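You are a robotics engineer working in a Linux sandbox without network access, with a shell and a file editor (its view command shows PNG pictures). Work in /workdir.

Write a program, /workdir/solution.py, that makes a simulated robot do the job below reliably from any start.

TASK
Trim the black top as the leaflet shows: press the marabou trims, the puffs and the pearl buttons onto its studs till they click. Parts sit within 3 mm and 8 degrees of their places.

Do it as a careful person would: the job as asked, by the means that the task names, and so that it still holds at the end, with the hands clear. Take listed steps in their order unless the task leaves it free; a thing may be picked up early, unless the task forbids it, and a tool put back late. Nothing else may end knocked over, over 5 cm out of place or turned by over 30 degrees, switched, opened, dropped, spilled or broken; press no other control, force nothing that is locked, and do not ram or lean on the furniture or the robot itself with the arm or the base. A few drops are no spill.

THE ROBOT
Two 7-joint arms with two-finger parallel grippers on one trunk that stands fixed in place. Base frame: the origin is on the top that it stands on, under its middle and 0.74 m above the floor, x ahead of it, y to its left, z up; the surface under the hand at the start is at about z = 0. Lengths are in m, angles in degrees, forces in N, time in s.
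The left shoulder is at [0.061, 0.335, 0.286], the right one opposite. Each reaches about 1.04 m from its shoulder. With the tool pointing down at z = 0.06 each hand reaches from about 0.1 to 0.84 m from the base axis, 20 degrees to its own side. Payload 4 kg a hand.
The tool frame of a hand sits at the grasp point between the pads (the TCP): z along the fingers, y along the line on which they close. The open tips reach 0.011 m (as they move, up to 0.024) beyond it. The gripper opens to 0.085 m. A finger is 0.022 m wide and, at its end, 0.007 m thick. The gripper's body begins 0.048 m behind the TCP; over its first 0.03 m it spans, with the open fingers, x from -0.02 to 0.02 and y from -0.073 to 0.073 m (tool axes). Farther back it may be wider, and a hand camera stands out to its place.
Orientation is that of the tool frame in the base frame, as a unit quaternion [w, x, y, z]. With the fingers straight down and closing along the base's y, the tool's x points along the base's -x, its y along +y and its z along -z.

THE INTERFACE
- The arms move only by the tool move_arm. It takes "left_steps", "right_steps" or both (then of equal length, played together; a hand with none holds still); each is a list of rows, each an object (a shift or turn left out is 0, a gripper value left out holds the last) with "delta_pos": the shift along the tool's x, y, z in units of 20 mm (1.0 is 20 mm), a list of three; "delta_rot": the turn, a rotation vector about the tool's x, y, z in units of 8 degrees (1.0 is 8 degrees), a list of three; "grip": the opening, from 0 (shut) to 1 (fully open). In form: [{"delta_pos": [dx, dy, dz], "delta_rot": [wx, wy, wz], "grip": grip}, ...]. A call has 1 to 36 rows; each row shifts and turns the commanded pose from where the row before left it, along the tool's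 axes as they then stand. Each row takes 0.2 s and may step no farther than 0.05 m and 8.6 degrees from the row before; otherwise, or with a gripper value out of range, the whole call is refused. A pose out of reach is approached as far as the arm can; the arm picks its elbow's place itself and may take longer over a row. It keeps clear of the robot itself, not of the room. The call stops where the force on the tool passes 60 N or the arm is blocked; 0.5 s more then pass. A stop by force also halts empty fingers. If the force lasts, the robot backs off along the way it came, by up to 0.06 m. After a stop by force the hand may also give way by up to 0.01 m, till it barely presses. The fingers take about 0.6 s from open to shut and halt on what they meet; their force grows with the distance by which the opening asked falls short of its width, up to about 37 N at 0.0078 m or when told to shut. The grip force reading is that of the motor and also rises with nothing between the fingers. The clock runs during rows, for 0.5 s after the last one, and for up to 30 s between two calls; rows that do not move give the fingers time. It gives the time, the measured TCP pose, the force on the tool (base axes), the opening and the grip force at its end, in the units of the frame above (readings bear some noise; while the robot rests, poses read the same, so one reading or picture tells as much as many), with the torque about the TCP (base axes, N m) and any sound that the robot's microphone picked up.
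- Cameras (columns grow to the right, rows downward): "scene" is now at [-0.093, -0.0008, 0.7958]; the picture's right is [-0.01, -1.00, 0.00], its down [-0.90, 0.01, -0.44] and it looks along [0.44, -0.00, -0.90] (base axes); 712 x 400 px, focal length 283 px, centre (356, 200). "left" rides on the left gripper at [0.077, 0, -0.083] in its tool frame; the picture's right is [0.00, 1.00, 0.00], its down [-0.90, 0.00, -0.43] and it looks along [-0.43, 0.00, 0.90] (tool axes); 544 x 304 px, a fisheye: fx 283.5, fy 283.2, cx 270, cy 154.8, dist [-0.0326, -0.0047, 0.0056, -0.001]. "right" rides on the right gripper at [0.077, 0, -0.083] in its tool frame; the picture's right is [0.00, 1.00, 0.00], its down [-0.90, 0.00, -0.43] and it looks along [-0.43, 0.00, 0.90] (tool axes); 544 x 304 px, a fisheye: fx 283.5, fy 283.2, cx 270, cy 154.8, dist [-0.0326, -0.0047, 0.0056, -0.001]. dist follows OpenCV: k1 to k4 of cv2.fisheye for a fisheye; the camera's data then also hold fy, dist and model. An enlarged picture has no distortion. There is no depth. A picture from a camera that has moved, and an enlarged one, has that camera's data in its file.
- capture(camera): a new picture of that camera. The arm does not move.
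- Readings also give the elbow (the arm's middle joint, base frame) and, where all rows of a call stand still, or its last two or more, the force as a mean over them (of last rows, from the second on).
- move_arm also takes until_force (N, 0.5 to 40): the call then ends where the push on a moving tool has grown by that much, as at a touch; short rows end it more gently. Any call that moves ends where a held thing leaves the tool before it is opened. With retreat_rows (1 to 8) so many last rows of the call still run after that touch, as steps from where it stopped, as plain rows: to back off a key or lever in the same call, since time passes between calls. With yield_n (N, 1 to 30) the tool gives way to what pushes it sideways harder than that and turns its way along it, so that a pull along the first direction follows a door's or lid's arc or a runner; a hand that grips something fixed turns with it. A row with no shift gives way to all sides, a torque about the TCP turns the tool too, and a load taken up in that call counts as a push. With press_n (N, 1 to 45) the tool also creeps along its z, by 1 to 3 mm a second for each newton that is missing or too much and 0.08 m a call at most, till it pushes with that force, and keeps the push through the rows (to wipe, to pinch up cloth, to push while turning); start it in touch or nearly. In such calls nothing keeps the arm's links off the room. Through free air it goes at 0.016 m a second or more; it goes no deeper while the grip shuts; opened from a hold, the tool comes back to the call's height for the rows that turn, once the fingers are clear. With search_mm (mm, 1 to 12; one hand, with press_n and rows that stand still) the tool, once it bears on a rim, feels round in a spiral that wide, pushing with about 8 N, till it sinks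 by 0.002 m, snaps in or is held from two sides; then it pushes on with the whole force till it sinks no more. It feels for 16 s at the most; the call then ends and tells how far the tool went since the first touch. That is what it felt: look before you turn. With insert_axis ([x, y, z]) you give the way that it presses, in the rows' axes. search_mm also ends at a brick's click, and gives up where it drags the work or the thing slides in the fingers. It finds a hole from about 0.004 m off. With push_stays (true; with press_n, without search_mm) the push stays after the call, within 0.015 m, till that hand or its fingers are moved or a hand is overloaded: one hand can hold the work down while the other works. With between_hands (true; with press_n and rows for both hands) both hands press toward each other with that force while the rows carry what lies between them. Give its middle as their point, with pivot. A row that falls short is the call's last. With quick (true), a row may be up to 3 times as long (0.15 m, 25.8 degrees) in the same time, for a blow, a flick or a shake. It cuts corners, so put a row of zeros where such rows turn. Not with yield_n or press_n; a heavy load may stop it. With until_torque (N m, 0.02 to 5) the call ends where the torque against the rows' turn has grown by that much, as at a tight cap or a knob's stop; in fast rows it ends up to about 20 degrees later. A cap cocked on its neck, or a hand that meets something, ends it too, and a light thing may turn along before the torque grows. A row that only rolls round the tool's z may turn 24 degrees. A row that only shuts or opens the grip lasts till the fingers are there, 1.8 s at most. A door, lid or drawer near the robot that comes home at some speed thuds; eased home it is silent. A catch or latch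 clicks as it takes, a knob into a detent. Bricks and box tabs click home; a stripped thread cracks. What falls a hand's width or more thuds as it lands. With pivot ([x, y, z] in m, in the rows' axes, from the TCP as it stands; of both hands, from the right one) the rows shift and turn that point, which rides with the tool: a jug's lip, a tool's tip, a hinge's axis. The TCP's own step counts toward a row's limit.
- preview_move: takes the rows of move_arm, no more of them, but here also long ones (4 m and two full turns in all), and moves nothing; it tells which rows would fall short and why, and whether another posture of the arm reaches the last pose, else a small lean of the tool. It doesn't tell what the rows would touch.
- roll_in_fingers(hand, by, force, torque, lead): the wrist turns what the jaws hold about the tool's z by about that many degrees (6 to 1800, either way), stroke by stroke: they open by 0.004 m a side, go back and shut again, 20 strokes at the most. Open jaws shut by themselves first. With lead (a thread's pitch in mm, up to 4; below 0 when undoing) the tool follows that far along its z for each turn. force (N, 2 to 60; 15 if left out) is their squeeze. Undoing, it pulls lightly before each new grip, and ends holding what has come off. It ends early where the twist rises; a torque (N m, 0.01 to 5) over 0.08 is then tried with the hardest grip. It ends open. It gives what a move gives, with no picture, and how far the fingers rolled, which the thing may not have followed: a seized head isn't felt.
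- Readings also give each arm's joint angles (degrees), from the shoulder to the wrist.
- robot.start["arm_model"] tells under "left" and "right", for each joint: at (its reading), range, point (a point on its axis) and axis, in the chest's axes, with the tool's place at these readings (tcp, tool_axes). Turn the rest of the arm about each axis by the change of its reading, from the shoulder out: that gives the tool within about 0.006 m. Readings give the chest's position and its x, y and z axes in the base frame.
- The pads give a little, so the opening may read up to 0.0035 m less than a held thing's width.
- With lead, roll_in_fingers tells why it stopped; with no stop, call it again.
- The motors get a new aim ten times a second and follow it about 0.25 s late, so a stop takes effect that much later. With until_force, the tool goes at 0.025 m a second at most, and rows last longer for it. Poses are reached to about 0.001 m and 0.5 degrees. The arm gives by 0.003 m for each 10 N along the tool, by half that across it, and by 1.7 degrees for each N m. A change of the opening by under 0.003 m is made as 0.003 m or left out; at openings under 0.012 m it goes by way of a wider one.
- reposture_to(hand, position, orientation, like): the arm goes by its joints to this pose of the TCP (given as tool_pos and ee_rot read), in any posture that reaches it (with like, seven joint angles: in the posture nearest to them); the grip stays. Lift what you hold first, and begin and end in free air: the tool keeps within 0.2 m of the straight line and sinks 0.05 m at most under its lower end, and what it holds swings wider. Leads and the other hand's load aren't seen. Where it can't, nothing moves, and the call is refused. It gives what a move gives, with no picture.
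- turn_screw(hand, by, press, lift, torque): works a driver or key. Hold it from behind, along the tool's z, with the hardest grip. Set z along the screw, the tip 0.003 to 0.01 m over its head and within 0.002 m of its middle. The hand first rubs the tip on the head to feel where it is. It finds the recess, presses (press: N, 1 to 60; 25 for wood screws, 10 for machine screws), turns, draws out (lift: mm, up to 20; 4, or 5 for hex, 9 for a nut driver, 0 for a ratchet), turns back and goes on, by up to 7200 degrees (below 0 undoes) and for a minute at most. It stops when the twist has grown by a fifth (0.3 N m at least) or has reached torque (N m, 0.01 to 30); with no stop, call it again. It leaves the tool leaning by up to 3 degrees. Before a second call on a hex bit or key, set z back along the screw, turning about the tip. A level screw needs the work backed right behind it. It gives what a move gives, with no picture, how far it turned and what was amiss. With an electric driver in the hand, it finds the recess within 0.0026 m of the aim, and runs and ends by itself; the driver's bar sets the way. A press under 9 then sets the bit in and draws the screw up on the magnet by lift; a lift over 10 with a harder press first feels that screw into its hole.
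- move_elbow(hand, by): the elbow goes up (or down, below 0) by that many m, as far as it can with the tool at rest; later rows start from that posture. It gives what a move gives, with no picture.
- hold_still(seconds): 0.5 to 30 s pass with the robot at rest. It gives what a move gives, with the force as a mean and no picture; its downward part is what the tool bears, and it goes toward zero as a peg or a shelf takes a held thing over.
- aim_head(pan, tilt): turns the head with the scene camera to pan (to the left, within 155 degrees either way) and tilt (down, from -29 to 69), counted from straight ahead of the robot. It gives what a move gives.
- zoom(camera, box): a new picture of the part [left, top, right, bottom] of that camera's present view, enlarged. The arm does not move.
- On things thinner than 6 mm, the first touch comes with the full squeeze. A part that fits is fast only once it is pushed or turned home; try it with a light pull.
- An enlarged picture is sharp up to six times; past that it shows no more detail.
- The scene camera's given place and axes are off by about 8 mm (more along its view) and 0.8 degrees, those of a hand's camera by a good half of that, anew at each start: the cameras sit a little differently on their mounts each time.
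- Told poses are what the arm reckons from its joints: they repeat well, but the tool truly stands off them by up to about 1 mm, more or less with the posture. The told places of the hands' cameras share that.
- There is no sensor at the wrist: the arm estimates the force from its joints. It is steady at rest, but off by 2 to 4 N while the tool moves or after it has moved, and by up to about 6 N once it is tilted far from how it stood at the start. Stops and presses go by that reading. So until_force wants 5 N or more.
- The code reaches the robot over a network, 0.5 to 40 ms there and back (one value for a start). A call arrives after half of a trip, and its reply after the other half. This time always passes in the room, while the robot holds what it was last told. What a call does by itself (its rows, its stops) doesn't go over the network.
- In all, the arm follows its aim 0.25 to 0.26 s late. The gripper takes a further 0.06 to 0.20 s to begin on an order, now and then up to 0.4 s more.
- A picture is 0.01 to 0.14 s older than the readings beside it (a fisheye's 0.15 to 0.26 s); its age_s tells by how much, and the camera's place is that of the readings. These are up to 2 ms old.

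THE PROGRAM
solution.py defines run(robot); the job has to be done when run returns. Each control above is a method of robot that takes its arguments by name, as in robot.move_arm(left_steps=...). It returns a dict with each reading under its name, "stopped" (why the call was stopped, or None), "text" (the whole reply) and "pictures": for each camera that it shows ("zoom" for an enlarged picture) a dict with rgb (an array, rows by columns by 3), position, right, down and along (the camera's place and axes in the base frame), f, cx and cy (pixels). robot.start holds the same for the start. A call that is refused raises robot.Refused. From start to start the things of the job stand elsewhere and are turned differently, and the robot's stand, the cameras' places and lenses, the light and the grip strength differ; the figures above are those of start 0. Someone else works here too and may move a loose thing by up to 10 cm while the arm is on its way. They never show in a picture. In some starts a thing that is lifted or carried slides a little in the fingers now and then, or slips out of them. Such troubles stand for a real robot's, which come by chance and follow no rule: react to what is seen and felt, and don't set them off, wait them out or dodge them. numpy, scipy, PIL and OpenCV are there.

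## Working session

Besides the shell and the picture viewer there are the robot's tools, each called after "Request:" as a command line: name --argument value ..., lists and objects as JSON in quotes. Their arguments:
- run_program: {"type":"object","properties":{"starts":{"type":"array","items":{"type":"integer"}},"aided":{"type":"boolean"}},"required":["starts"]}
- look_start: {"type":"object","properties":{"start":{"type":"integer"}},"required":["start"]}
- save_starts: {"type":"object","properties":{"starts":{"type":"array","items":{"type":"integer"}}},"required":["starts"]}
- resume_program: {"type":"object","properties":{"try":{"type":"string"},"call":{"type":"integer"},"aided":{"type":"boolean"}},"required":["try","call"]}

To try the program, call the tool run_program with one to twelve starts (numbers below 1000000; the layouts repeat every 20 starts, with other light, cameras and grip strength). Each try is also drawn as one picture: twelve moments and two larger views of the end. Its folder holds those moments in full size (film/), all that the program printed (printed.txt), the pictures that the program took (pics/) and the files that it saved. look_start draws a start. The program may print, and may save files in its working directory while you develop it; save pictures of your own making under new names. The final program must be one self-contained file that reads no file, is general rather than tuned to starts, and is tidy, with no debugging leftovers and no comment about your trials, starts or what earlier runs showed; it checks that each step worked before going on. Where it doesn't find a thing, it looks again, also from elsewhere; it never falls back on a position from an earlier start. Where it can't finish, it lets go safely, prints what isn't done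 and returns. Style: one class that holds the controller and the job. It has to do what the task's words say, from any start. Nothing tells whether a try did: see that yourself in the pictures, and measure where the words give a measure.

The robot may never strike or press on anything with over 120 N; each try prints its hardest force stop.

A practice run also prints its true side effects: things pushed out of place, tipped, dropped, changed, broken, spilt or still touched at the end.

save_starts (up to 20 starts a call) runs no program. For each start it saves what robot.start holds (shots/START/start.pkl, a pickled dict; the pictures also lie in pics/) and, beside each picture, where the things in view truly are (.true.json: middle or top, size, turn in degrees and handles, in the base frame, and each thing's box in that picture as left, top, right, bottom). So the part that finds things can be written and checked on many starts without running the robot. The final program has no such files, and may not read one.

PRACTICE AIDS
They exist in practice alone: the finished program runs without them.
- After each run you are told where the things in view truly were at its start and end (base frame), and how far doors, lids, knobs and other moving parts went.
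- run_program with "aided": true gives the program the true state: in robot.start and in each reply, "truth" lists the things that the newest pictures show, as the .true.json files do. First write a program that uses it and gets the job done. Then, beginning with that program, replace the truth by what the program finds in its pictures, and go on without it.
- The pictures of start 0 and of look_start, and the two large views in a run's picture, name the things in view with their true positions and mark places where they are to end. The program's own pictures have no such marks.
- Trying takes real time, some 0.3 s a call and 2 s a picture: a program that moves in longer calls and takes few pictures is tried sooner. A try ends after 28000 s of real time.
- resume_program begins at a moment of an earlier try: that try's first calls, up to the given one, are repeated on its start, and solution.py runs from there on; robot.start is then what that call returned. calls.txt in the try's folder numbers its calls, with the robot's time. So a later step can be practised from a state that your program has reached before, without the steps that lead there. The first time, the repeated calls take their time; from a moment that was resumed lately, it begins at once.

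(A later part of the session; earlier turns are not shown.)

```bash
cd /workdir; cat src/4_parts.py
```

```text
    # ------------------------------------------------------------------ the room

    def guess_room(self):
        """Until they are measured, the leaflet and the walls are taken to be close round the board."""
        leaflet = self.from_board((BOARD_MIDDLE[0] + BOARD_HALF[0] + LEAFLET_FOOT[0] + 0.01, 0.0))
        self.room = SimpleNamespace(leaflet=np.r_[leaflet[:2], self.board[2]],
                                    back=leaflet[0] + LEAFLET_FOOT[0], left=leaflet[1] + 0.6)

    def measure_leaflet(self, view):
        """Fits the light face of the leaflet to the picture by its top and side edges."""
        slope = LEAFLET_RIDGE - LEAFLET_FOOT * [-1, 1, 1]
        sides = [(LEAFLET_RIDGE * [1, side, 1] - share * slope, [0, side, 0])
                 for side in (-1, 1) for share in np.linspace(0.05, 0.9, 14)]
        ridge = [(LEAFLET_RIDGE * [1, share, 1], slope / np.linalg.norm(slope)) for share in np.linspace(-1, 1, 20)]
        edge, outward = (np.array(column, float) for column in zip(*sides, *ridge))
        bright = cv2.GaussianBlur(self.brightness(view), (0, 0), 1.0)
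        x, y, yaw = self.room.leaflet
        shifts = np.array(list(itertools.product(np.arange(-0.03, 0.04, 0.002), np.arange(-0.06, 0.06, 0.002), [0])))
        best = (0.0, self.room.leaflet)
        for twist in yaw + np.arange(-6, 7):
            inner, outer = (self.sample(view, bright, (edge + step * outward) @ turn("z", twist).T
                                        + [x, y, 0] + shifts[:, None]) for step in (-0.002, 0.002))
            score = np.clip(np.nan_to_num(inner - outer), -0.05, 0.2).mean(axis=1)
            if score.max() > best[0]:
                best = (score.max(), np.r_[shifts[score.argmax(), :2] + [x, y], twist])
        self.room.leaflet = best[1]

    def measure_walls(self, views):
        """The walls stand where the table's colour ends, behind the leaflet and to the left."""
        x, y, _ = self.room.leaflet
        across = np.arange(0.26, 0.55, 0.005)
        scans = {"back": (x + np.arange(0.03, 0.2, 0.002), np.r_[y - across, y + across], (0, 1, 2)),
                 "left": (y + np.arange(0.45, 0.8, 0.002), np.arange(x - 0.4, x + 0.05, 0.005), (1, 0, 2))}
        for wall, (out, along, order) in scans.items():
            grid = lattice(out, along)[..., order]
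            tints = []
            for view in views:
                tint = self.tints(view)[1]
                tint[self.robot_mask(view) | self.leaflet_mask(view)] = np.nan
                tints.append(self.sample(view, tint, grid))
            tint = np.hstack(tints)
            rise = tint[6:] - tint[:-6]
            rise = np.clip(np.nan_to_num(rise), -0.15, 0.15).sum(axis=1) / np.maximum(np.isfinite(rise).sum(axis=1), 20)
            if rise.max() > 0.03:
                top = np.maximum(rise - 0.7 * rise.max(), 0) * (np.abs(np.arange(len(rise)) - rise.argmax()) < 8)
                setattr(self.room, wall, np.average(out[3:-3], weights=top))

    def measure_room(self):
        """With both arms at rest: fits the head's camera to the studs, then finds leaflet and walls."""
        self.call("aim_head", pan=float(heading(self.board[:2] - self.scene_view.position[:2]) / 2), tilt=62)
        self.scene_view = self.look("scene")
        view = self.scene_look(np.vstack([self.from_board(STUDS * 1.4, STUD_Z),
                                          self.from_board([(0.38, 0.25), (0.38, -0.25)], 0.28)]))
        pixels, which = self.match_studs(view, 0.04)
        if len(which) >= 9:
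            self.mount["scene"] = self.fit_studs([(view, pixels, which)], free_board=False)[0]
        self.measure_leaflet(view)
        self.measure_walls(self.table_views())

    def table_views(self):
        """Enlarged pictures from the head of the table's two halves, and of the board."""
        areas = [[(x, side * y) for x in (-0.32, 0.42) for y in (-0.03, 0.68)] for side in (1, -1)]
        return [self.scene_look(self.from_board(area)) for area in areas + [corners(BOARD_MIDDLE, BOARD_HALF + 0.04)]]

    # ------------------------------------------------------------------ the parts

    @staticmethod
    def tints(view):
        """Redness and blueness of each pixel, and its brightness."""
        blur = 1.2 if view.camera in HANDS else 0.9
        red, green, blue = np.log(cv2.GaussianBlur(view.rgb.astype(np.float32), (0, 0), blur) + 6).transpose(2, 0, 1)
        return red - green, blue - green, cv2.GaussianBlur(view.rgb.astype(np.float32).mean(axis=2), (0, 0), 0.6)

    def finger_blocks(self, pos, rot, gap):
        """Convex blocks that cover the fingers and the palm, as the hand's own camera sees them."""
        half = gap / 2
        shapes = [[(0.012, half, half + 0.009, 0.025), (0.012, half - 0.001, half + 0.012, -0.016)],
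                  [(0.008, half + 0.004, half + 0.016, 0.016), (0.015, half + 0.002, half + 0.032, -0.012)],
                  [(0.02, half + 0.002, half + 0.042, -0.014), (0.021, 0.012, 0.078, -0.05)],
                  [(0.022, 0.0, 0.078, -0.047), (0.04, 0.0, 0.06, -0.075)]]
        return [np.array([(sign * x, side * y, z) for x, near, far, z in shape for y in (near, far) for sign in (-1, 1)])
                @ rot.T + pos for shape in shapes for side in (-1, 1)]

    def silhouette(self, view, blocks):
        """The pixels that these convex blocks cover."""
        mask = np.zeros(view.rgb.shape[:2], np.uint8)
        position, axes = self.camera_pose(view)
        for block in blocks:
            depth = (block - position) @ axes[:, 2] - 0.02
            ahead, behind = block[depth > 0], block[depth <= 0]
            if len(ahead):
                share = depth[depth > 0][:, None] / (depth[depth > 0][:, None] - depth[depth <= 0])
                cuts = ahead[:, None] + share[..., None] * (behind - ahead[:, None])
                pixels = self.project(view, np.vstack([ahead, cuts.reshape(-1, 3)]))
                cv2.fillConvexPoly(mask, cv2.convexHull(np.clip(pixels, -2e4, 2e4).round().astype(np.int32)), 1)
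        return mask > 0

    def robot_mask(self, view):
        """The pixels in which the robot may be seen."""
        blocks = [corners(PLATE_MIDDLE, PLATE_HALF + 0.005)]
        ring = np.array([(np.cos(a), np.sin(a), 0) for a in np.radians(np.arange(0, 360, 30))])
        posts = [(arm.shoulder * [1, 1, 0], arm.shoulder, 0.053) for arm in self.arms.values()]
        posts += MAST[:-1] if view.camera == "scene" else MAST
        blocks += [np.vstack([a + ring * radius, b + ring * radius]) for a, b, radius in posts]
        balls = []
        for hand, (pos, rot, gap) in view.tools.items():
            balls += self.arm_balls(hand, view.joints[hand])
            if hand == view.camera:
                blocks += self.finger_blocks(pos, rot, gap)
            else:
                balls.append(self.hand_balls(pos, rot, gap) + [0, 0, 0, 0.01])
        for ball in np.vstack(balls):
            ray = ball[:3] - view.position
            facing = Rotation.align_vectors([ray / np.linalg.norm(ray)], [UP])[0].as_matrix()
            blocks.append(ball[:3] + ring @ facing.T * ball[3] * 1.1)
        return self.silhouette(view, blocks)

    def leaflet_mask(self, view):
        """The pixels in which the leaflet may be seen."""
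        x, y, yaw = self.room.leaflet
        wedge = np.vstack([corners(0, LEAFLET_FOOT + 0.004), LEAFLET_RIDGE * [1, 1.02, 1.02],
                           LEAFLET_RIDGE * [1, -1.02, 1.02]])
        return self.silhouette(view, [wedge @ turn("z", yaw).T + [x, y, 0]])

    def board_mask(self, view):
        """The pixels in which the board, its wooden base or its two brackets may be seen."""
        boxes = [corners(np.r_[BOARD_MIDDLE, BOARD_Z / 2], np.r_[BOARD_HALF + 0.003, BOARD_Z / 2]),
                 corners(BASE_MIDDLE, BASE_HALF + [0.001, 0.001, 0])]
        boxes += [corners(BRACKET_MIDDLE * [1, side, 1], BRACKET_HALF + 0.002) for side in (-1, 1)]
        return self.silhouette(view, [self.from_board(box[:, :2]) + box * UP for box in boxes])

    def on_table(self, points, margin=0.0):
        """Whether these points lie over the table."""
        local = self.to_board(points)
        return ((points[..., 0] < self.room.back - margin) & (points[..., 1] < self.room.left - margin)
                & (local[..., 0] > TABLE_FRONT + margin) & (local[..., 1] > TABLE_RIGHT + margin))

    def read_colours(self, view):
        """Adds to a view the pixels of each kind, those foreign to the job, and all that don't show the table."""
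        if hasattr(view, "masks"):
            return
        red, blue, bright = self.tints(view)
        spots = self.on_level(view, np.indices(bright.shape)[::-1].transpose(1, 2, 0), 0.0)
        view.foreign = self.robot_mask(view) | ~self.on_table(spots, 0.003)
        view.hidden = view.foreign | self.leaflet_mask(view) | self.board_mask(view)
        bare = ~view.hidden & self.on_table(spots, 0.02)
        if bare.mean() > 0.05 or view.camera not in self.table_tint:
            bare &= bright > 0.6 * np.percentile(bright[bare], 80)
            self.table_tint[view.camera] = [np.median(channel[bare]) for channel in (red, blue, bright)]
        table_red, table_blue, table_bright = self.table_tint[view.camera]
        ground = cv2.medianBlur(bright.astype(np.uint8), 41)
        far = np.linalg.norm(spots - view.position, axis=2) > 0.24
        pearl = (bright > 1.12 * ground) & far
        red, blue, bright = red - table_red, blue - table_blue, bright / table_bright
        gold = (blue - red < np.where(far, -0.12, -0.2)) & (blue < -0.08) & (bright > 0.1)
        pearl &= view.hidden | ndimage.binary_dilation(gold & ~view.hidden, iterations=10)
        view.masks = {"button": gold | (pearl & ndimage.binary_dilation(gold, iterations=10)),
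                      "white trim": (blue - red > 0.06) & (red < 0.06) & (bright > 0.42),
                      "black trim": (bright < (0.33 if view.camera == "scene" else 0.25)) & (red < 0.12) & (blue > -0.1),
                      "puff": (red > 0.2) & (blue > 0.1)}

    @staticmethod
    def outline(part):
        """Points on a part's convex shape."""
        shape = KINDS[part.kind]
        angles = np.radians(np.arange(7.5, 360, 15))
        points = np.array([(radius * np.cos(a) + np.sign(np.cos(a)) * shape.half, radius * np.sin(a), z)
                           for radius, z in shape.outline for a in angles])
        return points @ turn("z", part.yaw).T + part.pos

    def fit_part(self, view, kind, blob):
        """The part on the table whose outline matches a blob, or None."""
        pixels = np.argwhere(blob)[:, ::-1]
        hull = cv2.convexHull(pixels.astype(np.float32))[:, 0]
        flat = self.on_level(view, hull, KINDS[kind].waist)
        middle, (length, width), angle = cv2.minAreaRect(flat[:, :2].astype(np.float32))
        guess = np.r_[middle, np.radians(angle + 90 * (width > length))]
        angles = np.radians(np.arange(0, 360, 10))
        ways = np.column_stack([np.cos(angles), np.sin(angles)])
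        outermost = hull[(hull @ ways.T).argmax(axis=0)]
        unsure = ndimage.binary_dilation(view.hidden, iterations=3, border_value=1)
        free = ~unsure[tuple(outermost[:, ::-1].astype(int).T)]
        if free.mean() < 0.4:
            return None
        ways, extent = ways[free], (outermost * ways).sum(axis=1)[free] + 0.5
        shape = self.outline(Part(kind, np.zeros(3)))
        pixel = np.linalg.norm(flat.mean(axis=0) - view.position) / view.f

        def misses(x):
            points = shape @ cv2.Rodrigues(UP * x[2])[0].T + [x[0], x[1], 0.0]
            reach = (self.project(view, points) @ ways.T).max(axis=0)
            return np.r_[(reach - extent) * pixel, 2e-3 * (x[2] - guess[2])]

        fit = least_squares(misses, guess, loss="soft_l1", f_scale=0.001, x_scale=[1, 1, 20])
        misfit = np.sqrt(np.mean(fit.fun ** 2))
        allowed = pixel + (0.003 if kind in self.dropped else 0.0012)
        if misfit > allowed or len(pixels) < {"button": 0.0, "puff": 0.55}.get(kind, 0.7) * cv2.contourArea(hull):
            return None
        return Part(kind, np.r_[fit.x[:2], 0.0], np.degrees(fit.x[2]) if KINDS[kind].half else 0.0, free.mean())

    @staticmethod
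    def match_shape(kind, grid, layers):
        """The best score of a part's shape on maps over a grid, and the part that has it.

        A layer is a map, a band of distances outward from the part's edge, and the weight of the map's mean there.
        """
        shape, step = KINDS[kind], grid[1, 0] - grid[0, 0]
        count = int((shape.half + shape.radius + 0.006) / np.linalg.norm(step))
        span = np.arange(-count, count + 1) * np.linalg.norm(step)
        matches = []
        for yaw in range(0, 180, 3) if shape.half else (0,):
            reach = turn("z", yaw)[:, 0] * shape.half
            outward = to_segment(lattice(span, span), -reach, reach) - shape.radius
            score = 0.0
            for image, near, far, weight in layers:
                band = (outward > near) & (outward < far)
                score = score + cv2.filter2D(np.float32(image), -1, np.float32(band * weight / band.sum()))
            matches.append((score.max(), Part(kind, grid.reshape(-1, 3)[score.argmax()].copy(), heading(step) + yaw)))
        return max(matches, key=lambda match: match[0])

    def split_blob(self, view, kind, blob, middle):
        """The parts that make up a blob, if it is one of several that touch."""
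        span = np.arange(-0.13, 0.13, 0.0012)
        grid = middle + lattice(span, span)
        left = np.nan_to_num(self.sample(view, np.float32(blob), grid))
        area, parts = left.sum(), []
        while len(parts) < 3 and left.sum() > 0.25 * area:
            score, part = self.match_shape(kind, grid, [(left, -1, -0.001, 1), (left, 0.002, 0.006, -0.5)])
            if score < 0.65:
                break
            parts.append(replace(part, pos=part.pos * [1, 1, 0], whole=0.75))
            left[self.part_clearance(grid, parts[-1]) < 0.002] = 0
        return parts if len(parts) > 1 and left.sum() < 0.25 * area else []

    def find_parts(self, view):
        """The parts in a picture that lie on the table."""
        self.read_colours(view)
        found = []
        for kind, mask in view.masks.items():
            shape = KINDS[kind]
            tidy, span = (cv2.MORPH_CLOSE, 5) if kind == "button" else (cv2.MORPH_OPEN, 3)
            mask = cv2.morphologyEx(np.uint8(mask & ~view.hidden), tidy, np.ones((span, span), np.uint8))
            labels, _ = ndimage.label(mask, np.ones((3, 3)))
            for index, box in enumerate(ndimage.find_objects(labels), 1):
                middle = self.on_level(view, np.array([(side.start + side.stop) / 2 for side in box[::-1]]), shape.waist)
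                size = np.hypot(*labels[box].shape) * np.linalg.norm(middle - view.position) / view.f
                if 0.4 < size / (2 * shape.radius + 2 * shape.half) < 3.5:
                    part = self.fit_part(view, kind, labels == index)
                    found += [part] if part else self.split_blob(view, kind, labels == index, middle)
        return found

    def shows(self, view, points):
        """Whether a picture shows these points near the table."""
        self.read_colours(view)
        ahead = (points - view.position) @ view.axes[:, 2] > 0.02
        return ahead & (self.sample(view, np.float32(view.hidden), points[None])[0] < 0.5) if len(points) else ahead

    def out_of_sight(self, points):
        return ~np.any([self.shows(view, points) for view in self.overview], axis=0)

    def is_gone(self, view, part):
        """Whether a picture shows the spot where a part lay, and little of its colour there."""
        outline = self.outline(part)
        if self.shows(view, outline).mean() < 0.75:
            return False
        return view.masks[part.kind][self.silhouette(view, [outline]) & ~view.hidden].mean() < KINDS[part.kind].cover

    def note_parts(self, view):
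        """Brings the list of loose parts up to date with a picture."""
        standing = [part for part in self.parts if part.tilt == 0]
        self.parts = [part for part in self.parts if not self.is_gone(view, part)]
        for part in self.find_parts(view):
            if part.kind in self.dropped and not any(
                    other.kind == part.kind and np.linalg.norm(other.pos - part.pos) < 0.008 for other in standing):
                part.tilt = None
            twins = [other for other in self.loose(part.kind) if self.part_clearance(part.pos, other) < 0.004]
            if part.whole > 0.7 or not twins:
                self.parts = [other for other in self.parts if other not in twins] + [part]

    def loose(self, kind):
        return [part for part in self.parts if part.kind == kind]

    def survey(self):
        """Looks over the table from the head, with both arms out of the way."""
        self.park(*HANDS)
        self.overview = self.table_views()
        for view in self.overview:
            self.note_parts(view)

    def peer_at(self, spot, distance):
        """A picture of a spot of the table from a hand's camera, or None if none gets a sight of it."""
        for pitch, hand in itertools.product((10, 30, -15), self.nearer_hands(spot)):
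            options = []
            for yaw in range(0, 360, 30):
                rot = pointing_down(yaw, pitch)
                eye = spot - rot @ [-0.2, 0, 1] * distance
                q = self.posture(hand, eye - rot @ HAND_CAMERA, rot)
                if q is not None and self.room_clearance(np.linspace(spot, eye, 8)[1:]).min() > 0.01:
                    room = self.clearance(hand, q, self.gap(hand), self.resting[self.other(hand)])
                    options += [(abs(q[0]) + abs(q[6]), yaw, q)] if room > 0.03 and abs(q[0]) < 2.0 else []
            if options:
                self.park(self.other(hand))
                if self.attempt(self.swing, hand, min(options)[2]):
                    return self.look(hand, WIDE)
        return None

    def search(self, kind):
        """Looks for a part with the hands: where the head can't see, then all over the table from nearer by."""
        table = self.from_board(lattice(np.arange(-0.39, 0.37, 0.03), np.arange(-0.57, 0.63, 0.03)).reshape(-1, 3)[:, :2])
        table = table[self.on_table(table, 0.01) & (self.room_clearance(table) > 0.012) & (self.off_board(table) > 0.015)]
        for cells, distance in ((table[self.out_of_sight(table)], 0.31), (table, 0.24)):
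            while len(cells) and not self.loose(kind):
                crowd = (np.linalg.norm(cells[:, None] - cells, axis=2) < 0.08).sum(axis=1)
                spot = cells[(crowd / (np.linalg.norm(cells[:, :2] - self.board[:2], axis=1) + 0.05) ** 3).argmax()]
                view = self.peer_at(spot, distance)
                done = np.linalg.norm(cells - spot, axis=1) < 0.04
                if view:
                    self.note_parts(view)
                    done |= np.all([self.shows(view, cells + turn("z", side)[:, 0] * 0.015) for side in (0, 120, 240)], axis=0)
                cells = cells[~done]

    def off_board(self, points):
        """How far these points lie outside the board, seen from above."""
        return beyond(np.abs(self.to_board(points)[..., :2] - BOARD_MIDDLE) - BOARD_HALF)

    def held_ends(self, view, part):
        """How far each end of a part lies from where it should, along its heading; NaN where it isn't seen."""
        facing = turn("z", part.yaw)
        middle = part.pos + UP * KINDS[part.kind].waist
        along = (self.on_level(view, self.project(view, self.outline(part)), middle[2]) - middle) @ facing[:, 0]
        image = np.log(view.rgb.astype(np.float32) + 6) @ np.float32(CONTRAST[part.kind])
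        outward = np.arange(-0.007, 0.0071, 0.0002)
        ends = []
        for end in (along.max(), along.min()):
            grid = lattice(end + np.sign(end) * outward, np.linspace(-0.003, 0.003, 25))
            profile = self.sample(view, image, grid @ facing.T + middle).mean(axis=1)
            fall = np.nan_to_num(-10 * ndimage.gaussian_filter1d(profile, 4, order=1, mode="nearest"))
            ends.append(np.sign(end) * outward[fall.argmax()] if fall.max() > 1.2 else np.nan)
        return np.array(ends)
```

```bash
cd /workdir; cat src/5_plan.py src/6_hand.py
```

```text
    # ------------------------------------------------------------------ planning

    def make_grasp(self, kind, pitch, roll, along, play):
        """A tool pose in a part's frame, with the camera toward its x and the finger tips just above its foot."""
        shape = KINDS[kind]
        rot = pointing_down(0, pitch, roll)
        gap = 2 * shape.radius + play
        spare = 0.0 if roll else max(shape.spare - abs(pitch) / 12000, 0.002)
        height = spare - (corners(UP * TIP, [0.011, gap / 2 + 0.007, 0]) @ rot[2]).min()
        pad = rot @ [-0.005 * np.clip(pitch / 25, -1, 1), 0, TIP - 0.004]
        across = (shape.waist - height - pad[2]) * rot[2, 1] / rot[1, 1] - pad[1]
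        pos = np.array([along - pad[0], across, height])
        load = (self.outline(Part(kind, np.zeros(3)))[::3] - pos) @ rot
        return SimpleNamespace(kind=kind, pos=pos, rot=rot, gap=gap, roll=roll, load=load)

    def grasps(self, kind, leans, rolls=None):
        """Groups of grasps with these pitches, the most upright first; with `rolls` they may be off centre, too."""
        trim = KINDS[kind].half > 0
        near, far = (0.025, 0.042) if trim else (0.005, 0.008)
        offsets = (0, near, -near, far, -far) if rolls else (0,)
        for lean, roll in sorted(itertools.product(leans, rolls if rolls and trim else (0,)),
                                 key=lambda pair: pair[0] + 3 * pair[1]):
            plays = (0.008,) if roll else (0.03, 0.016, 0.008) if self.astray and not trim else (0.016, 0.008)
            for play in plays if lean + roll <= 55 else ():
                yield [self.make_grasp(kind, pitch, side, along, play)
                       for along, pitch, side in itertools.product(offsets, {lean, -lean}, {roll, -roll})]

    @staticmethod
    def tool_at(grasp, stop):
        """The tool's pose that holds a part at a stop (x, y, z, heading)."""
        facing = turn("z", stop[3])
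        return stop[:3] + facing @ grasp.pos, facing @ grasp.rot

    def tamping_pose(self, grasp, stop):
        """The pose in which the shut finger tips rest on a part at a stop."""
        facing = turn("z", stop[3])
        tip = grasp.rot @ [np.clip(-grasp.rot[2, 0] / 5, -0.0095, 0.0095), 0, TIP]
        return stop[:3] + facing @ (UP * KINDS[grasp.kind].outline[-1][1] - tip), facing @ grasp.rot

    def part_clearance(self, points, part):
        """Distance of each point from a part."""
        shape = KINDS[part.kind]
        reach = turn("z", part.yaw)[:, 0] * shape.half
        middle = part.pos + UP * shape.waist
        return to_segment(points, middle - reach, middle + reach) - shape.radius

    def obstacle_gaps(self, points, target):
        """Distance of each point from the board and the parts but the target."""
        local = self.to_board(points)
        folded = np.column_stack([local[:, 0], np.abs(local[:, 1]), local[:, 2]])
        board = np.column_stack([np.abs(local[:, :2] - BOARD_MIDDLE) - BOARD_HALF, local[:, 2] - BOARD_Z + 0.002])
        gaps = [beyond(board), beyond(np.abs(local - BASE_MIDDLE) - BASE_HALF),
                beyond(np.abs(folded - BRACKET_MIDDLE) - BRACKET_HALF),
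                (np.linalg.norm((folded - CUP_MIDDLE) / CUP_HALF, axis=1) - 1) * 0.03 + 0.006]
        gaps += [self.part_clearance(points, part) for part in self.parts + self.placed if part is not target]
        return np.minimum.reduce(gaps)

    def fingers_fit(self, pose, gap, target):
        """Whether the hand in this pose keeps off the table, the board and the parts but the target."""
        balls = self.hand_balls(*pose, gap)
        return (np.minimum(self.obstacle_gaps(balls[:, :3], target), balls[:, 2] + 0.004) - balls[:, 3]).min() > 0.0015

    def leeway(self, part, target):
        """How much bare table there is all round a part, if the target weren't there."""
        shape = KINDS[part.kind]
        spine = part.pos + UP * shape.waist + np.linspace(-1, 1, 7)[:, None] * turn("z", part.yaw)[:, 0] * shape.half
        gaps = np.minimum(self.obstacle_gaps(spine, target), self.room_clearance(spine))
        return (gaps.min() - shape.radius) * self.on_table(spine, 0.05).all()

    def stances(self, hand, grasp, part, gap, keep):
        """The ways in which a hand can be at a part or a place with this grasp: headings and postures."""
        found = []
        for yaw in part.yaw + np.arange(0, 360, 180 if KINDS[part.kind].half else 90 if part.on_side else 15):
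            stop = np.r_[part.pos, yaw]
            pos, rot = self.tool_at(grasp, stop)
            failed = any(hand == miss[0] and np.linalg.norm(pos - miss[1]) < 0.006 and np.trace(rot.T @ miss[2]) > 2.98
                         for miss in self.misses)
            q = self.posture(hand, pos, rot) if not failed and self.fingers_fit((pos, rot), gap, part) else None
            if q is None:
                continue
            room = self.clearance(hand, q, gap, self.resting[self.other(hand)])
            above = [(pos + UP * 0.04, rot)] + ([self.tamping_pose(grasp, stop)] if part in self.places else [])
            back = [drawn_back(pos, rot, share * HOVER) for share in (0.5, 1)]
            hover = self.trace(hand, q, back, gap, keep) if room >= keep else None
            if hover is not None and self.trace(hand, q, above, gap, keep) is not None:
                wound = -np.degrees(q[0] + q[6])
                found.append(SimpleNamespace(yaw=wound + wrap(yaw - wound), q=q, hover=hover,
                                             cost=abs(q[6]) / 3 + 20 * max(0.05 - room, 0)))
        return found

    def way(self, grasp, stops):
        """The tool's poses along straight legs between stops, without the first."""
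        poses = []
        for a, b in zip(stops, stops[1:]):
            count = int(np.ceil(max(np.linalg.norm((b - a)[:3]) / 0.02, abs((b - a)[3]) / 6)))
            poses += [self.tool_at(grasp, stop) for stop in np.linspace(a, b, count + 1)[1:]]
        return poses

    def route(self, hand, q, grasp, start, end, keep):
        """The stops by which a held part gets from one stop up and over to above another, or None."""
        height = max(KINDS[grasp.kind].carry, start[2] + 0.035)
        first, last = np.r_[start[:2], height], np.r_[end[:2], height]
        ring = first + 0.05 * np.array([turn("z", angle)[:, 0] for angle in range(0, 360, 20)])
        clear = ring[self.room_clearance(ring).argmax()] if self.room_clearance(first[None])[0] < 0.09 else first
        detours = [self.from_board(spot, height) for spot in itertools.product(
            (-0.2, -0.08, 0.05), (-0.42, -0.28, -0.14, 0, 0.14, 0.28, 0.42))]
        detours.sort(key=lambda spot: np.linalg.norm(spot - first) + np.linalg.norm(spot - last))
        for middle, out, shares in itertools.product(
                [(first + last) / 2] + detours[:8], [clear, first][:1 + (clear is not first)], ((0.5, 0.5), (0, 1))):
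            stops = [start] + [np.r_[spot, start[3] + share * (end[3] - start[3])]
                               for spot, share in zip((first, out, middle, middle, last), (0, 0, *shares, 1))]
            if self.trace(hand, q, self.way(grasp, stops), 2 * KINDS[grasp.kind].radius, keep, grasp.load) is not None:
                return stops
        return None

    def transfer(self, hand, grasp, part, targets, keep):
        """A plan to take a part to one of these targets with this hand and grasp, or None."""
        picks = self.stances(hand, grasp, part, grasp.gap, keep)
        for target in targets if picks else ():
            puts = self.stances(hand, grasp, target, 2 * KINDS[part.kind].radius + RELEASE, keep)
            pairs = [(pick, put) for pick, put in itertools.product(picks, puts)
                     if not part.on_side or abs(wrap(put.yaw - pick.yaw - target.yaw + part.yaw)) < 1]
            pairs.sort(key=lambda pair: pair[0].cost + pair[1].cost + abs(pair[0].yaw - pair[1].yaw) / 120)
            for pick, put in pairs[:2]:
                if self.route(hand, pick.q, grasp, np.r_[part.pos, pick.yaw], np.r_[target.pos, put.yaw], keep):
                    return SimpleNamespace(hand=hand, grasp=grasp, part=part, target=target, pick=pick, put=put, keep=keep)
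        return None

    def best_transfer(self, parts, targets, keep, leans, rolls=None):
        """The most upright transfer of one of these parts, by the nearer hand if it can."""
        for grasps in self.grasps(parts[0].kind, leans, rolls):
            for rank, grasp, part in itertools.product((0, 1), grasps, parts):
                plan = self.transfer(self.nearer_hands(part.pos)[rank], grasp, part, targets, keep)
                if plan:
                    return plan
        return None

    def free_spots(self, part):
        """Ways to lay a part on bare table well in reach: the near and roomy ones first."""
        spots = self.from_board(list(itertools.product(np.arange(-0.28, 0.19, 0.04), np.arange(-0.52, 0.53, 0.04))))
        reach = np.min([np.linalg.norm((spots - arm.shoulder)[:, :2], axis=1) for arm in self.arms.values()], axis=0)
        spots = spots[(self.room_clearance(spots) > 0.09) & self.on_table(spots, 0.09) & (reach > 0.27) & (reach < 0.65)]
        options = []
        for spot, unseen in zip(spots, self.out_of_sight(spots)):
            for swivel in (0, 45, -45, 90) if KINDS[part.kind].half or part.on_side else (0,):
                target = replace(part, pos=spot, yaw=part.yaw + swivel)
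                room = self.leeway(target, part)
                if room > 0.02 and (swivel or np.linalg.norm(spot - part.pos) > 0.02):
                    options.append((np.linalg.norm(spot - part.pos) + 0.3 * unseen + 8 * max(0.045 - room, 0), target))
        return [target for _, target in sorted(options, key=lambda option: option[0])]

    def fetch_plan(self, parts, useful):
        """A plan to put one of these parts on a free spot where it is `useful`, or None."""
        options = []
        for part in parts:
            targets = self.free_spots(part)
            others, self.parts = self.parts, [other for other in self.parts if other is not part]
            options.append((part, list(itertools.islice(filter(useful, targets), 24))[::3]))
            self.parts = others
        for (keep, rolls), (part, targets) in itertools.product(
                ((KEEP, (0, 14, 20)), (0.008, (0, 14, 20, 26)), (0.005, (26, 32))), options):
            plan = self.best_transfer([part], targets, keep, (0, 10, 17, 25, 35, 45), rolls) if targets else None
            if plan:
                return plan
        return None

    def make_plan(self, parts, place):
        """The most upright way to bring one of these parts to a place, by way of a free spot if need be."""
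        gap = 2 * KINDS[place.kind].radius + RELEASE
        for keep in (KEEP, 0.008):
            leans = [lean for lean in (0, 10, 17, 25) if any(
                self.stances(hand, grasp, place, gap, keep)
                for hand in HANDS for grasp in next(self.grasps(place.kind, [lean])))]
            leans = leans[:2 if place.kind == "button" else 3]
            plan = leans and (self.best_transfer(parts, [place], keep, leans) or self.fetch_plan(
                parts, lambda part: self.best_transfer([part], [place], keep, leans)))
            if plan:
                return plan
        raise RuntimeError(f"no {place.kind} can be reached")

    # ------------------------------------------------------------------ handling

    def held_part(self, hand, grasp):
        """Where the part in a hand is, by the tool's pose."""
        pos, rot = self.pose(hand)
        facing = rot @ grasp.rot.T
        return Part(grasp.kind, pos - facing @ grasp.pos, heading(facing[:, 0]))

    def holds(self, hand):
        return self.gap(hand) > 0.008

    def withdraw(self, hand, distance=HOVER):
        """Draws a hand back along its fingers."""
        self.move(hand, *drawn_back(*self.pose(hand), distance))

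    def let_go(self, hand, kind):
        self.set_gap(hand, 2 * KINDS[kind].radius + RELEASE)
        self.withdraw(hand)

    def lose(self, kind, how):
        """Notes that a part lies nobody knows where or which way up, and ends the step."""
        self.dropped.add(kind)
        self.astray = True
        raise RuntimeError(f"the {kind} {how}")

    def sight(self, hand, expected, reach=0.012):
        """A part as the hand above it sees it. One that has gone astray may be taken unseen."""
        self.note_parts(self.look(hand, CLOSE))
        self.parts = [part for part in self.parts if part is not expected]
        for part in self.loose(expected.kind):
            swivel = wrap(part.yaw - expected.yaw, 180) if KINDS[part.kind].half else 0.0
            if np.linalg.norm(part.pos - expected.pos) < reach and abs(swivel) < 1000 * reach:
                part.yaw = expected.yaw + swivel
                return part
        if not self.astray:
            raise RuntimeError(f"the {expected.kind} isn't seen where it lay")
        self.forget_glimpses()
        return expected

    def grip(self, hand, grasp, part, stop):
        """Goes down round a part and shuts the fingers; returns what went wrong, or None."""
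        pos, rot = self.tool_at(grasp, stop)
        self.move(hand, *drawn_back(pos, rot, 0.035))
        if self.feel(hand, pos + UP * 0.003 * bool(grasp.roll), rot, 0.004) and (self.pose(hand)[0] - pos)[2] > 0.004:
            return "the fingers met something on their way round"
        if part.tilt == 0 and not (np.abs(self.held_ends(self.look(hand, CLOSE), self.held_part(hand, grasp))) < 0.004).any():
            return "the fingers aren't round"
        if grasp.roll:
            # The lower finger rises as it shuts, unless it bears on the table.
            self.feel(hand, pos - UP * 0.003, rot)
        self.set_gap(hand, 0)
        if not self.holds(hand) or self.gap(hand) > 2 * KINDS[part.kind].radius + 0.004:
            return "the fingers didn't get"
        return None

    def pick(self, plan):
        """Grips the plan's part; returns the stop at which it is held."""
        hand, grasp, kind = plan.hand, plan.grasp, plan.part.kind
        self.misses.append((hand, *self.tool_at(grasp, np.r_[plan.part.pos, plan.pick.yaw])))
        self.park(self.other(hand))
        self.set_gap(hand, grasp.gap)
        self.swing(hand, plan.pick.hover)
        part = self.sight(hand, plan.part)
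        if plan.part.tilt:
            part.pos = plan.part.pos
        stop = np.r_[part.pos, plan.pick.yaw + part.yaw - plan.part.yaw]
        if not self.fingers_fit(self.tool_at(grasp, stop), grasp.gap, part):
            raise RuntimeError(f"there is no room for the fingers beside the {kind}")
        trouble = self.grip(hand, grasp, part, stop)
        if trouble:
            self.set_gap(hand, grasp.gap)
            self.withdraw(hand)
            self.note_parts(self.look(hand, WIDE))
            raise RuntimeError(f"{trouble} the {kind}")
        self.misses.pop()
        self.parts = [other for other in self.parts if other is not part]
        held = self.held_part(hand, grasp)
        return np.r_[held.pos[:2], stop[2], stop[3] + wrap(held.yaw - stop[3])]

    def check_hold(self, hand, grasp):
        """Ends the step, with the hand clear, if the part has slipped out of it."""
        if not self.holds(hand):
            self.withdraw(hand, 0.05)
            self.lose(grasp.kind, "has slipped out of the fingers")

    def carry(self, hand, grasp, poses):
        """Carries the held part through these poses, or sets it down where the arm is stopped."""
        if self.play(hand, self.rows(hand, poses)):
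            self.call("hold_still", seconds=0.5)
            if self.holds(hand):
                self.set_down(hand, grasp, 0.06)
                self.lose(grasp.kind, "was set down where the arm was stopped")
        self.check_hold(hand, grasp)

    def set_down(self, hand, grasp, depth):
        """Lowers the held part till it stands, by `depth` at the most, and lets go of it."""
        pos, rot = self.pose(hand)
        self.feel(hand, pos - UP * depth, rot, 0.002)
        self.check_hold(hand, grasp)
        self.let_go(hand, grasp.kind)

    def sight_studs(self, hand, place):
        """Where a place lies by the studs near it, as the hand above it sees them; from the side if they are hidden."""
        pos, rot = self.pose(hand)
        aside = rot[:, 1] * [1, 1, 0] * 0.025 * np.sign(rot[:, 1] @ (self.from_board((0, 0)) - pos))
        offsets, weights = [np.zeros(3)], [40.0]
        for again in (False, True):
            if again:
                self.move(hand, pos + aside, rot)
            view = self.look(hand, WIDE)
            pixels, which = self.match_studs(view, 0.005)
            expected = self.from_board(STUDS[which], STUD_Z)
            offsets += list(self.on_level(view, pixels, STUD_Z) - expected)
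            weights += list(1 / (0.06 ** 2 + np.sum((expected - place.pos) ** 2, axis=1)))
            if sum(weights) > 180:
                break
        return place.pos + np.average(offsets, axis=0, weights=weights)

    def press(self, hand, force, **options):
        """Presses straight down, giving way sideways unless told otherwise."""
        options = options or {"yield_n": 3}
        self.play(hand, [{}] * 6, press_n=force, insert_axis=(self.pose(hand)[1].T @ -UP).tolist(), **options)

    def push_home(self, hand, pos, first):
        """Presses ever harder till it clicks, as long as the tool stays near a position; then eases off."""
        for force in (*range(first, 46, 10), None):
            off = self.pose(hand)[0] - pos
            if self.fast or np.linalg.norm(off[:2]) > 0.006 or off[2] < -0.003:
                break
            if force:
                self.press(hand, force)
            else:
                self.move(hand, self.pose(hand)[0] - UP * 0.002, self.pose(hand)[1])
        self.press(hand, 5)

    def seat(self, hand, grasp, stop):
        """Feels the held part onto its studs and presses it; returns whether it sits on them, fast or not.

        A part that slides off a stud is set on again, a little against the way it slid.
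        """
        pos, rot = self.tool_at(grasp, stop)
        self.fast = False
        aim = pos
        for _ in range(3):
            self.carry(hand, grasp, [(np.r_[aim[:2], self.pose(hand)[0][2]], rot)])
            if not self.feel(hand, aim + UP * 0.009, rot, 0.004):
                self.feel(hand, aim - UP * 0.005, rot)
            if self.holds(hand) and 0.0013 < (self.pose(hand)[0] - pos)[2] < 0.007:
                self.press(hand, 15, search_mm=4)
            if self.holds(hand) and (self.pose(hand)[0] - pos)[2] < 0.007:
                self.push_home(hand, pos, 15)
            off = self.pose(hand)[0] - pos
            if self.fast or not self.holds(hand) or (off[2] < -0.002 and np.linalg.norm(off[:2]) < 0.005):
                return True
            self.carry(hand, grasp, [(self.pose(hand)[0] + UP * 0.012, rot), (pos + off * [1, 1, 0] + UP * 0.022, rot)])
            aim = aim - 0.0025 * off * [1, 1, 0] / np.linalg.norm(off[:2]).clip(0.002)
        return False

    def tamp(self, hand, grasp, stop):
        """Presses a part that sits on its studs with the shut finger tips."""
        pos, rot = self.tamping_pose(grasp, stop)
        here = self.pose(hand)[0]
        level = max(here[2], pos[2] + 0.008)
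        self.move(hand, np.r_[here[:2], level], rot)
        self.set_gap(hand, 0)
        self.move(hand, np.r_[pos[:2], level], rot)
        self.feel(hand, pos - UP * 0.004, rot)
        if abs((self.pose(hand)[0] - pos)[2]) < 0.003:
            self.push_home(hand, pos, 25)

    def fasten(self, hand, grasp, place, stop, offset):
        """Fastens the part that is held above a place, `offset` along it from the grasp; returns whether it let go."""
        stop = np.r_[self.sight_studs(hand, place), stop[3]]
        if not self.seat(hand, grasp, stop - np.r_[turn("z", stop[3])[:, 0] * offset, 0]):
            return False
        if self.holds(hand):
            self.set_gap(hand, 2 * KINDS[grasp.kind].radius + RELEASE)
        if not self.fast:
            self.tamp(hand, grasp, stop)
        self.withdraw(hand)
        if not self.fast:
            self.lose(grasp.kind, "hasn't clicked")
        self.placed.append(place)
        return True

    def carry_out(self, plan):
        """Takes a part to the plan's target: onto its studs, or to a spot of the table."""
        hand, grasp, target = plan.hand, plan.grasp, plan.target
        start, end = self.pick(plan), np.r_[target.pos, plan.put.yaw]
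        ends = self.held_ends(self.look(hand, CLOSE), self.held_part(hand, grasp)) if target in self.places else [0.0]
        stops = self.route(hand, self.joints(hand), grasp, start, end, 0.6 * plan.keep)
        if not stops or not np.isfinite(ends).any():
            self.misses.append((hand, *self.pose(hand)))
            self.let_go(hand, grasp.kind)
            self.parts.append(plan.part)
            raise RuntimeError(f"the {grasp.kind} can't be carried in this grip")
        self.carry(hand, grasp, self.way(grasp, stops))
        if target in self.places:
            if self.fasten(hand, grasp, target, end, np.nanmean(ends)):
                return
            self.note(f"the {grasp.kind} won't go on, and goes back for a new grip")
            self.carry(hand, grasp, self.way(grasp, [np.r_[self.held_part(hand, grasp).pos, end[3]]] + stops[:0:-1]))
            self.dropped.add(grasp.kind)
            target = replace(plan.part, tilt=None)
        self.set_down(hand, grasp, stops[-1][2] + 0.001)
        self.parts.append(replace(target, tilt=0.0 if target.tilt == 0 else None))
        self.astray = False
```

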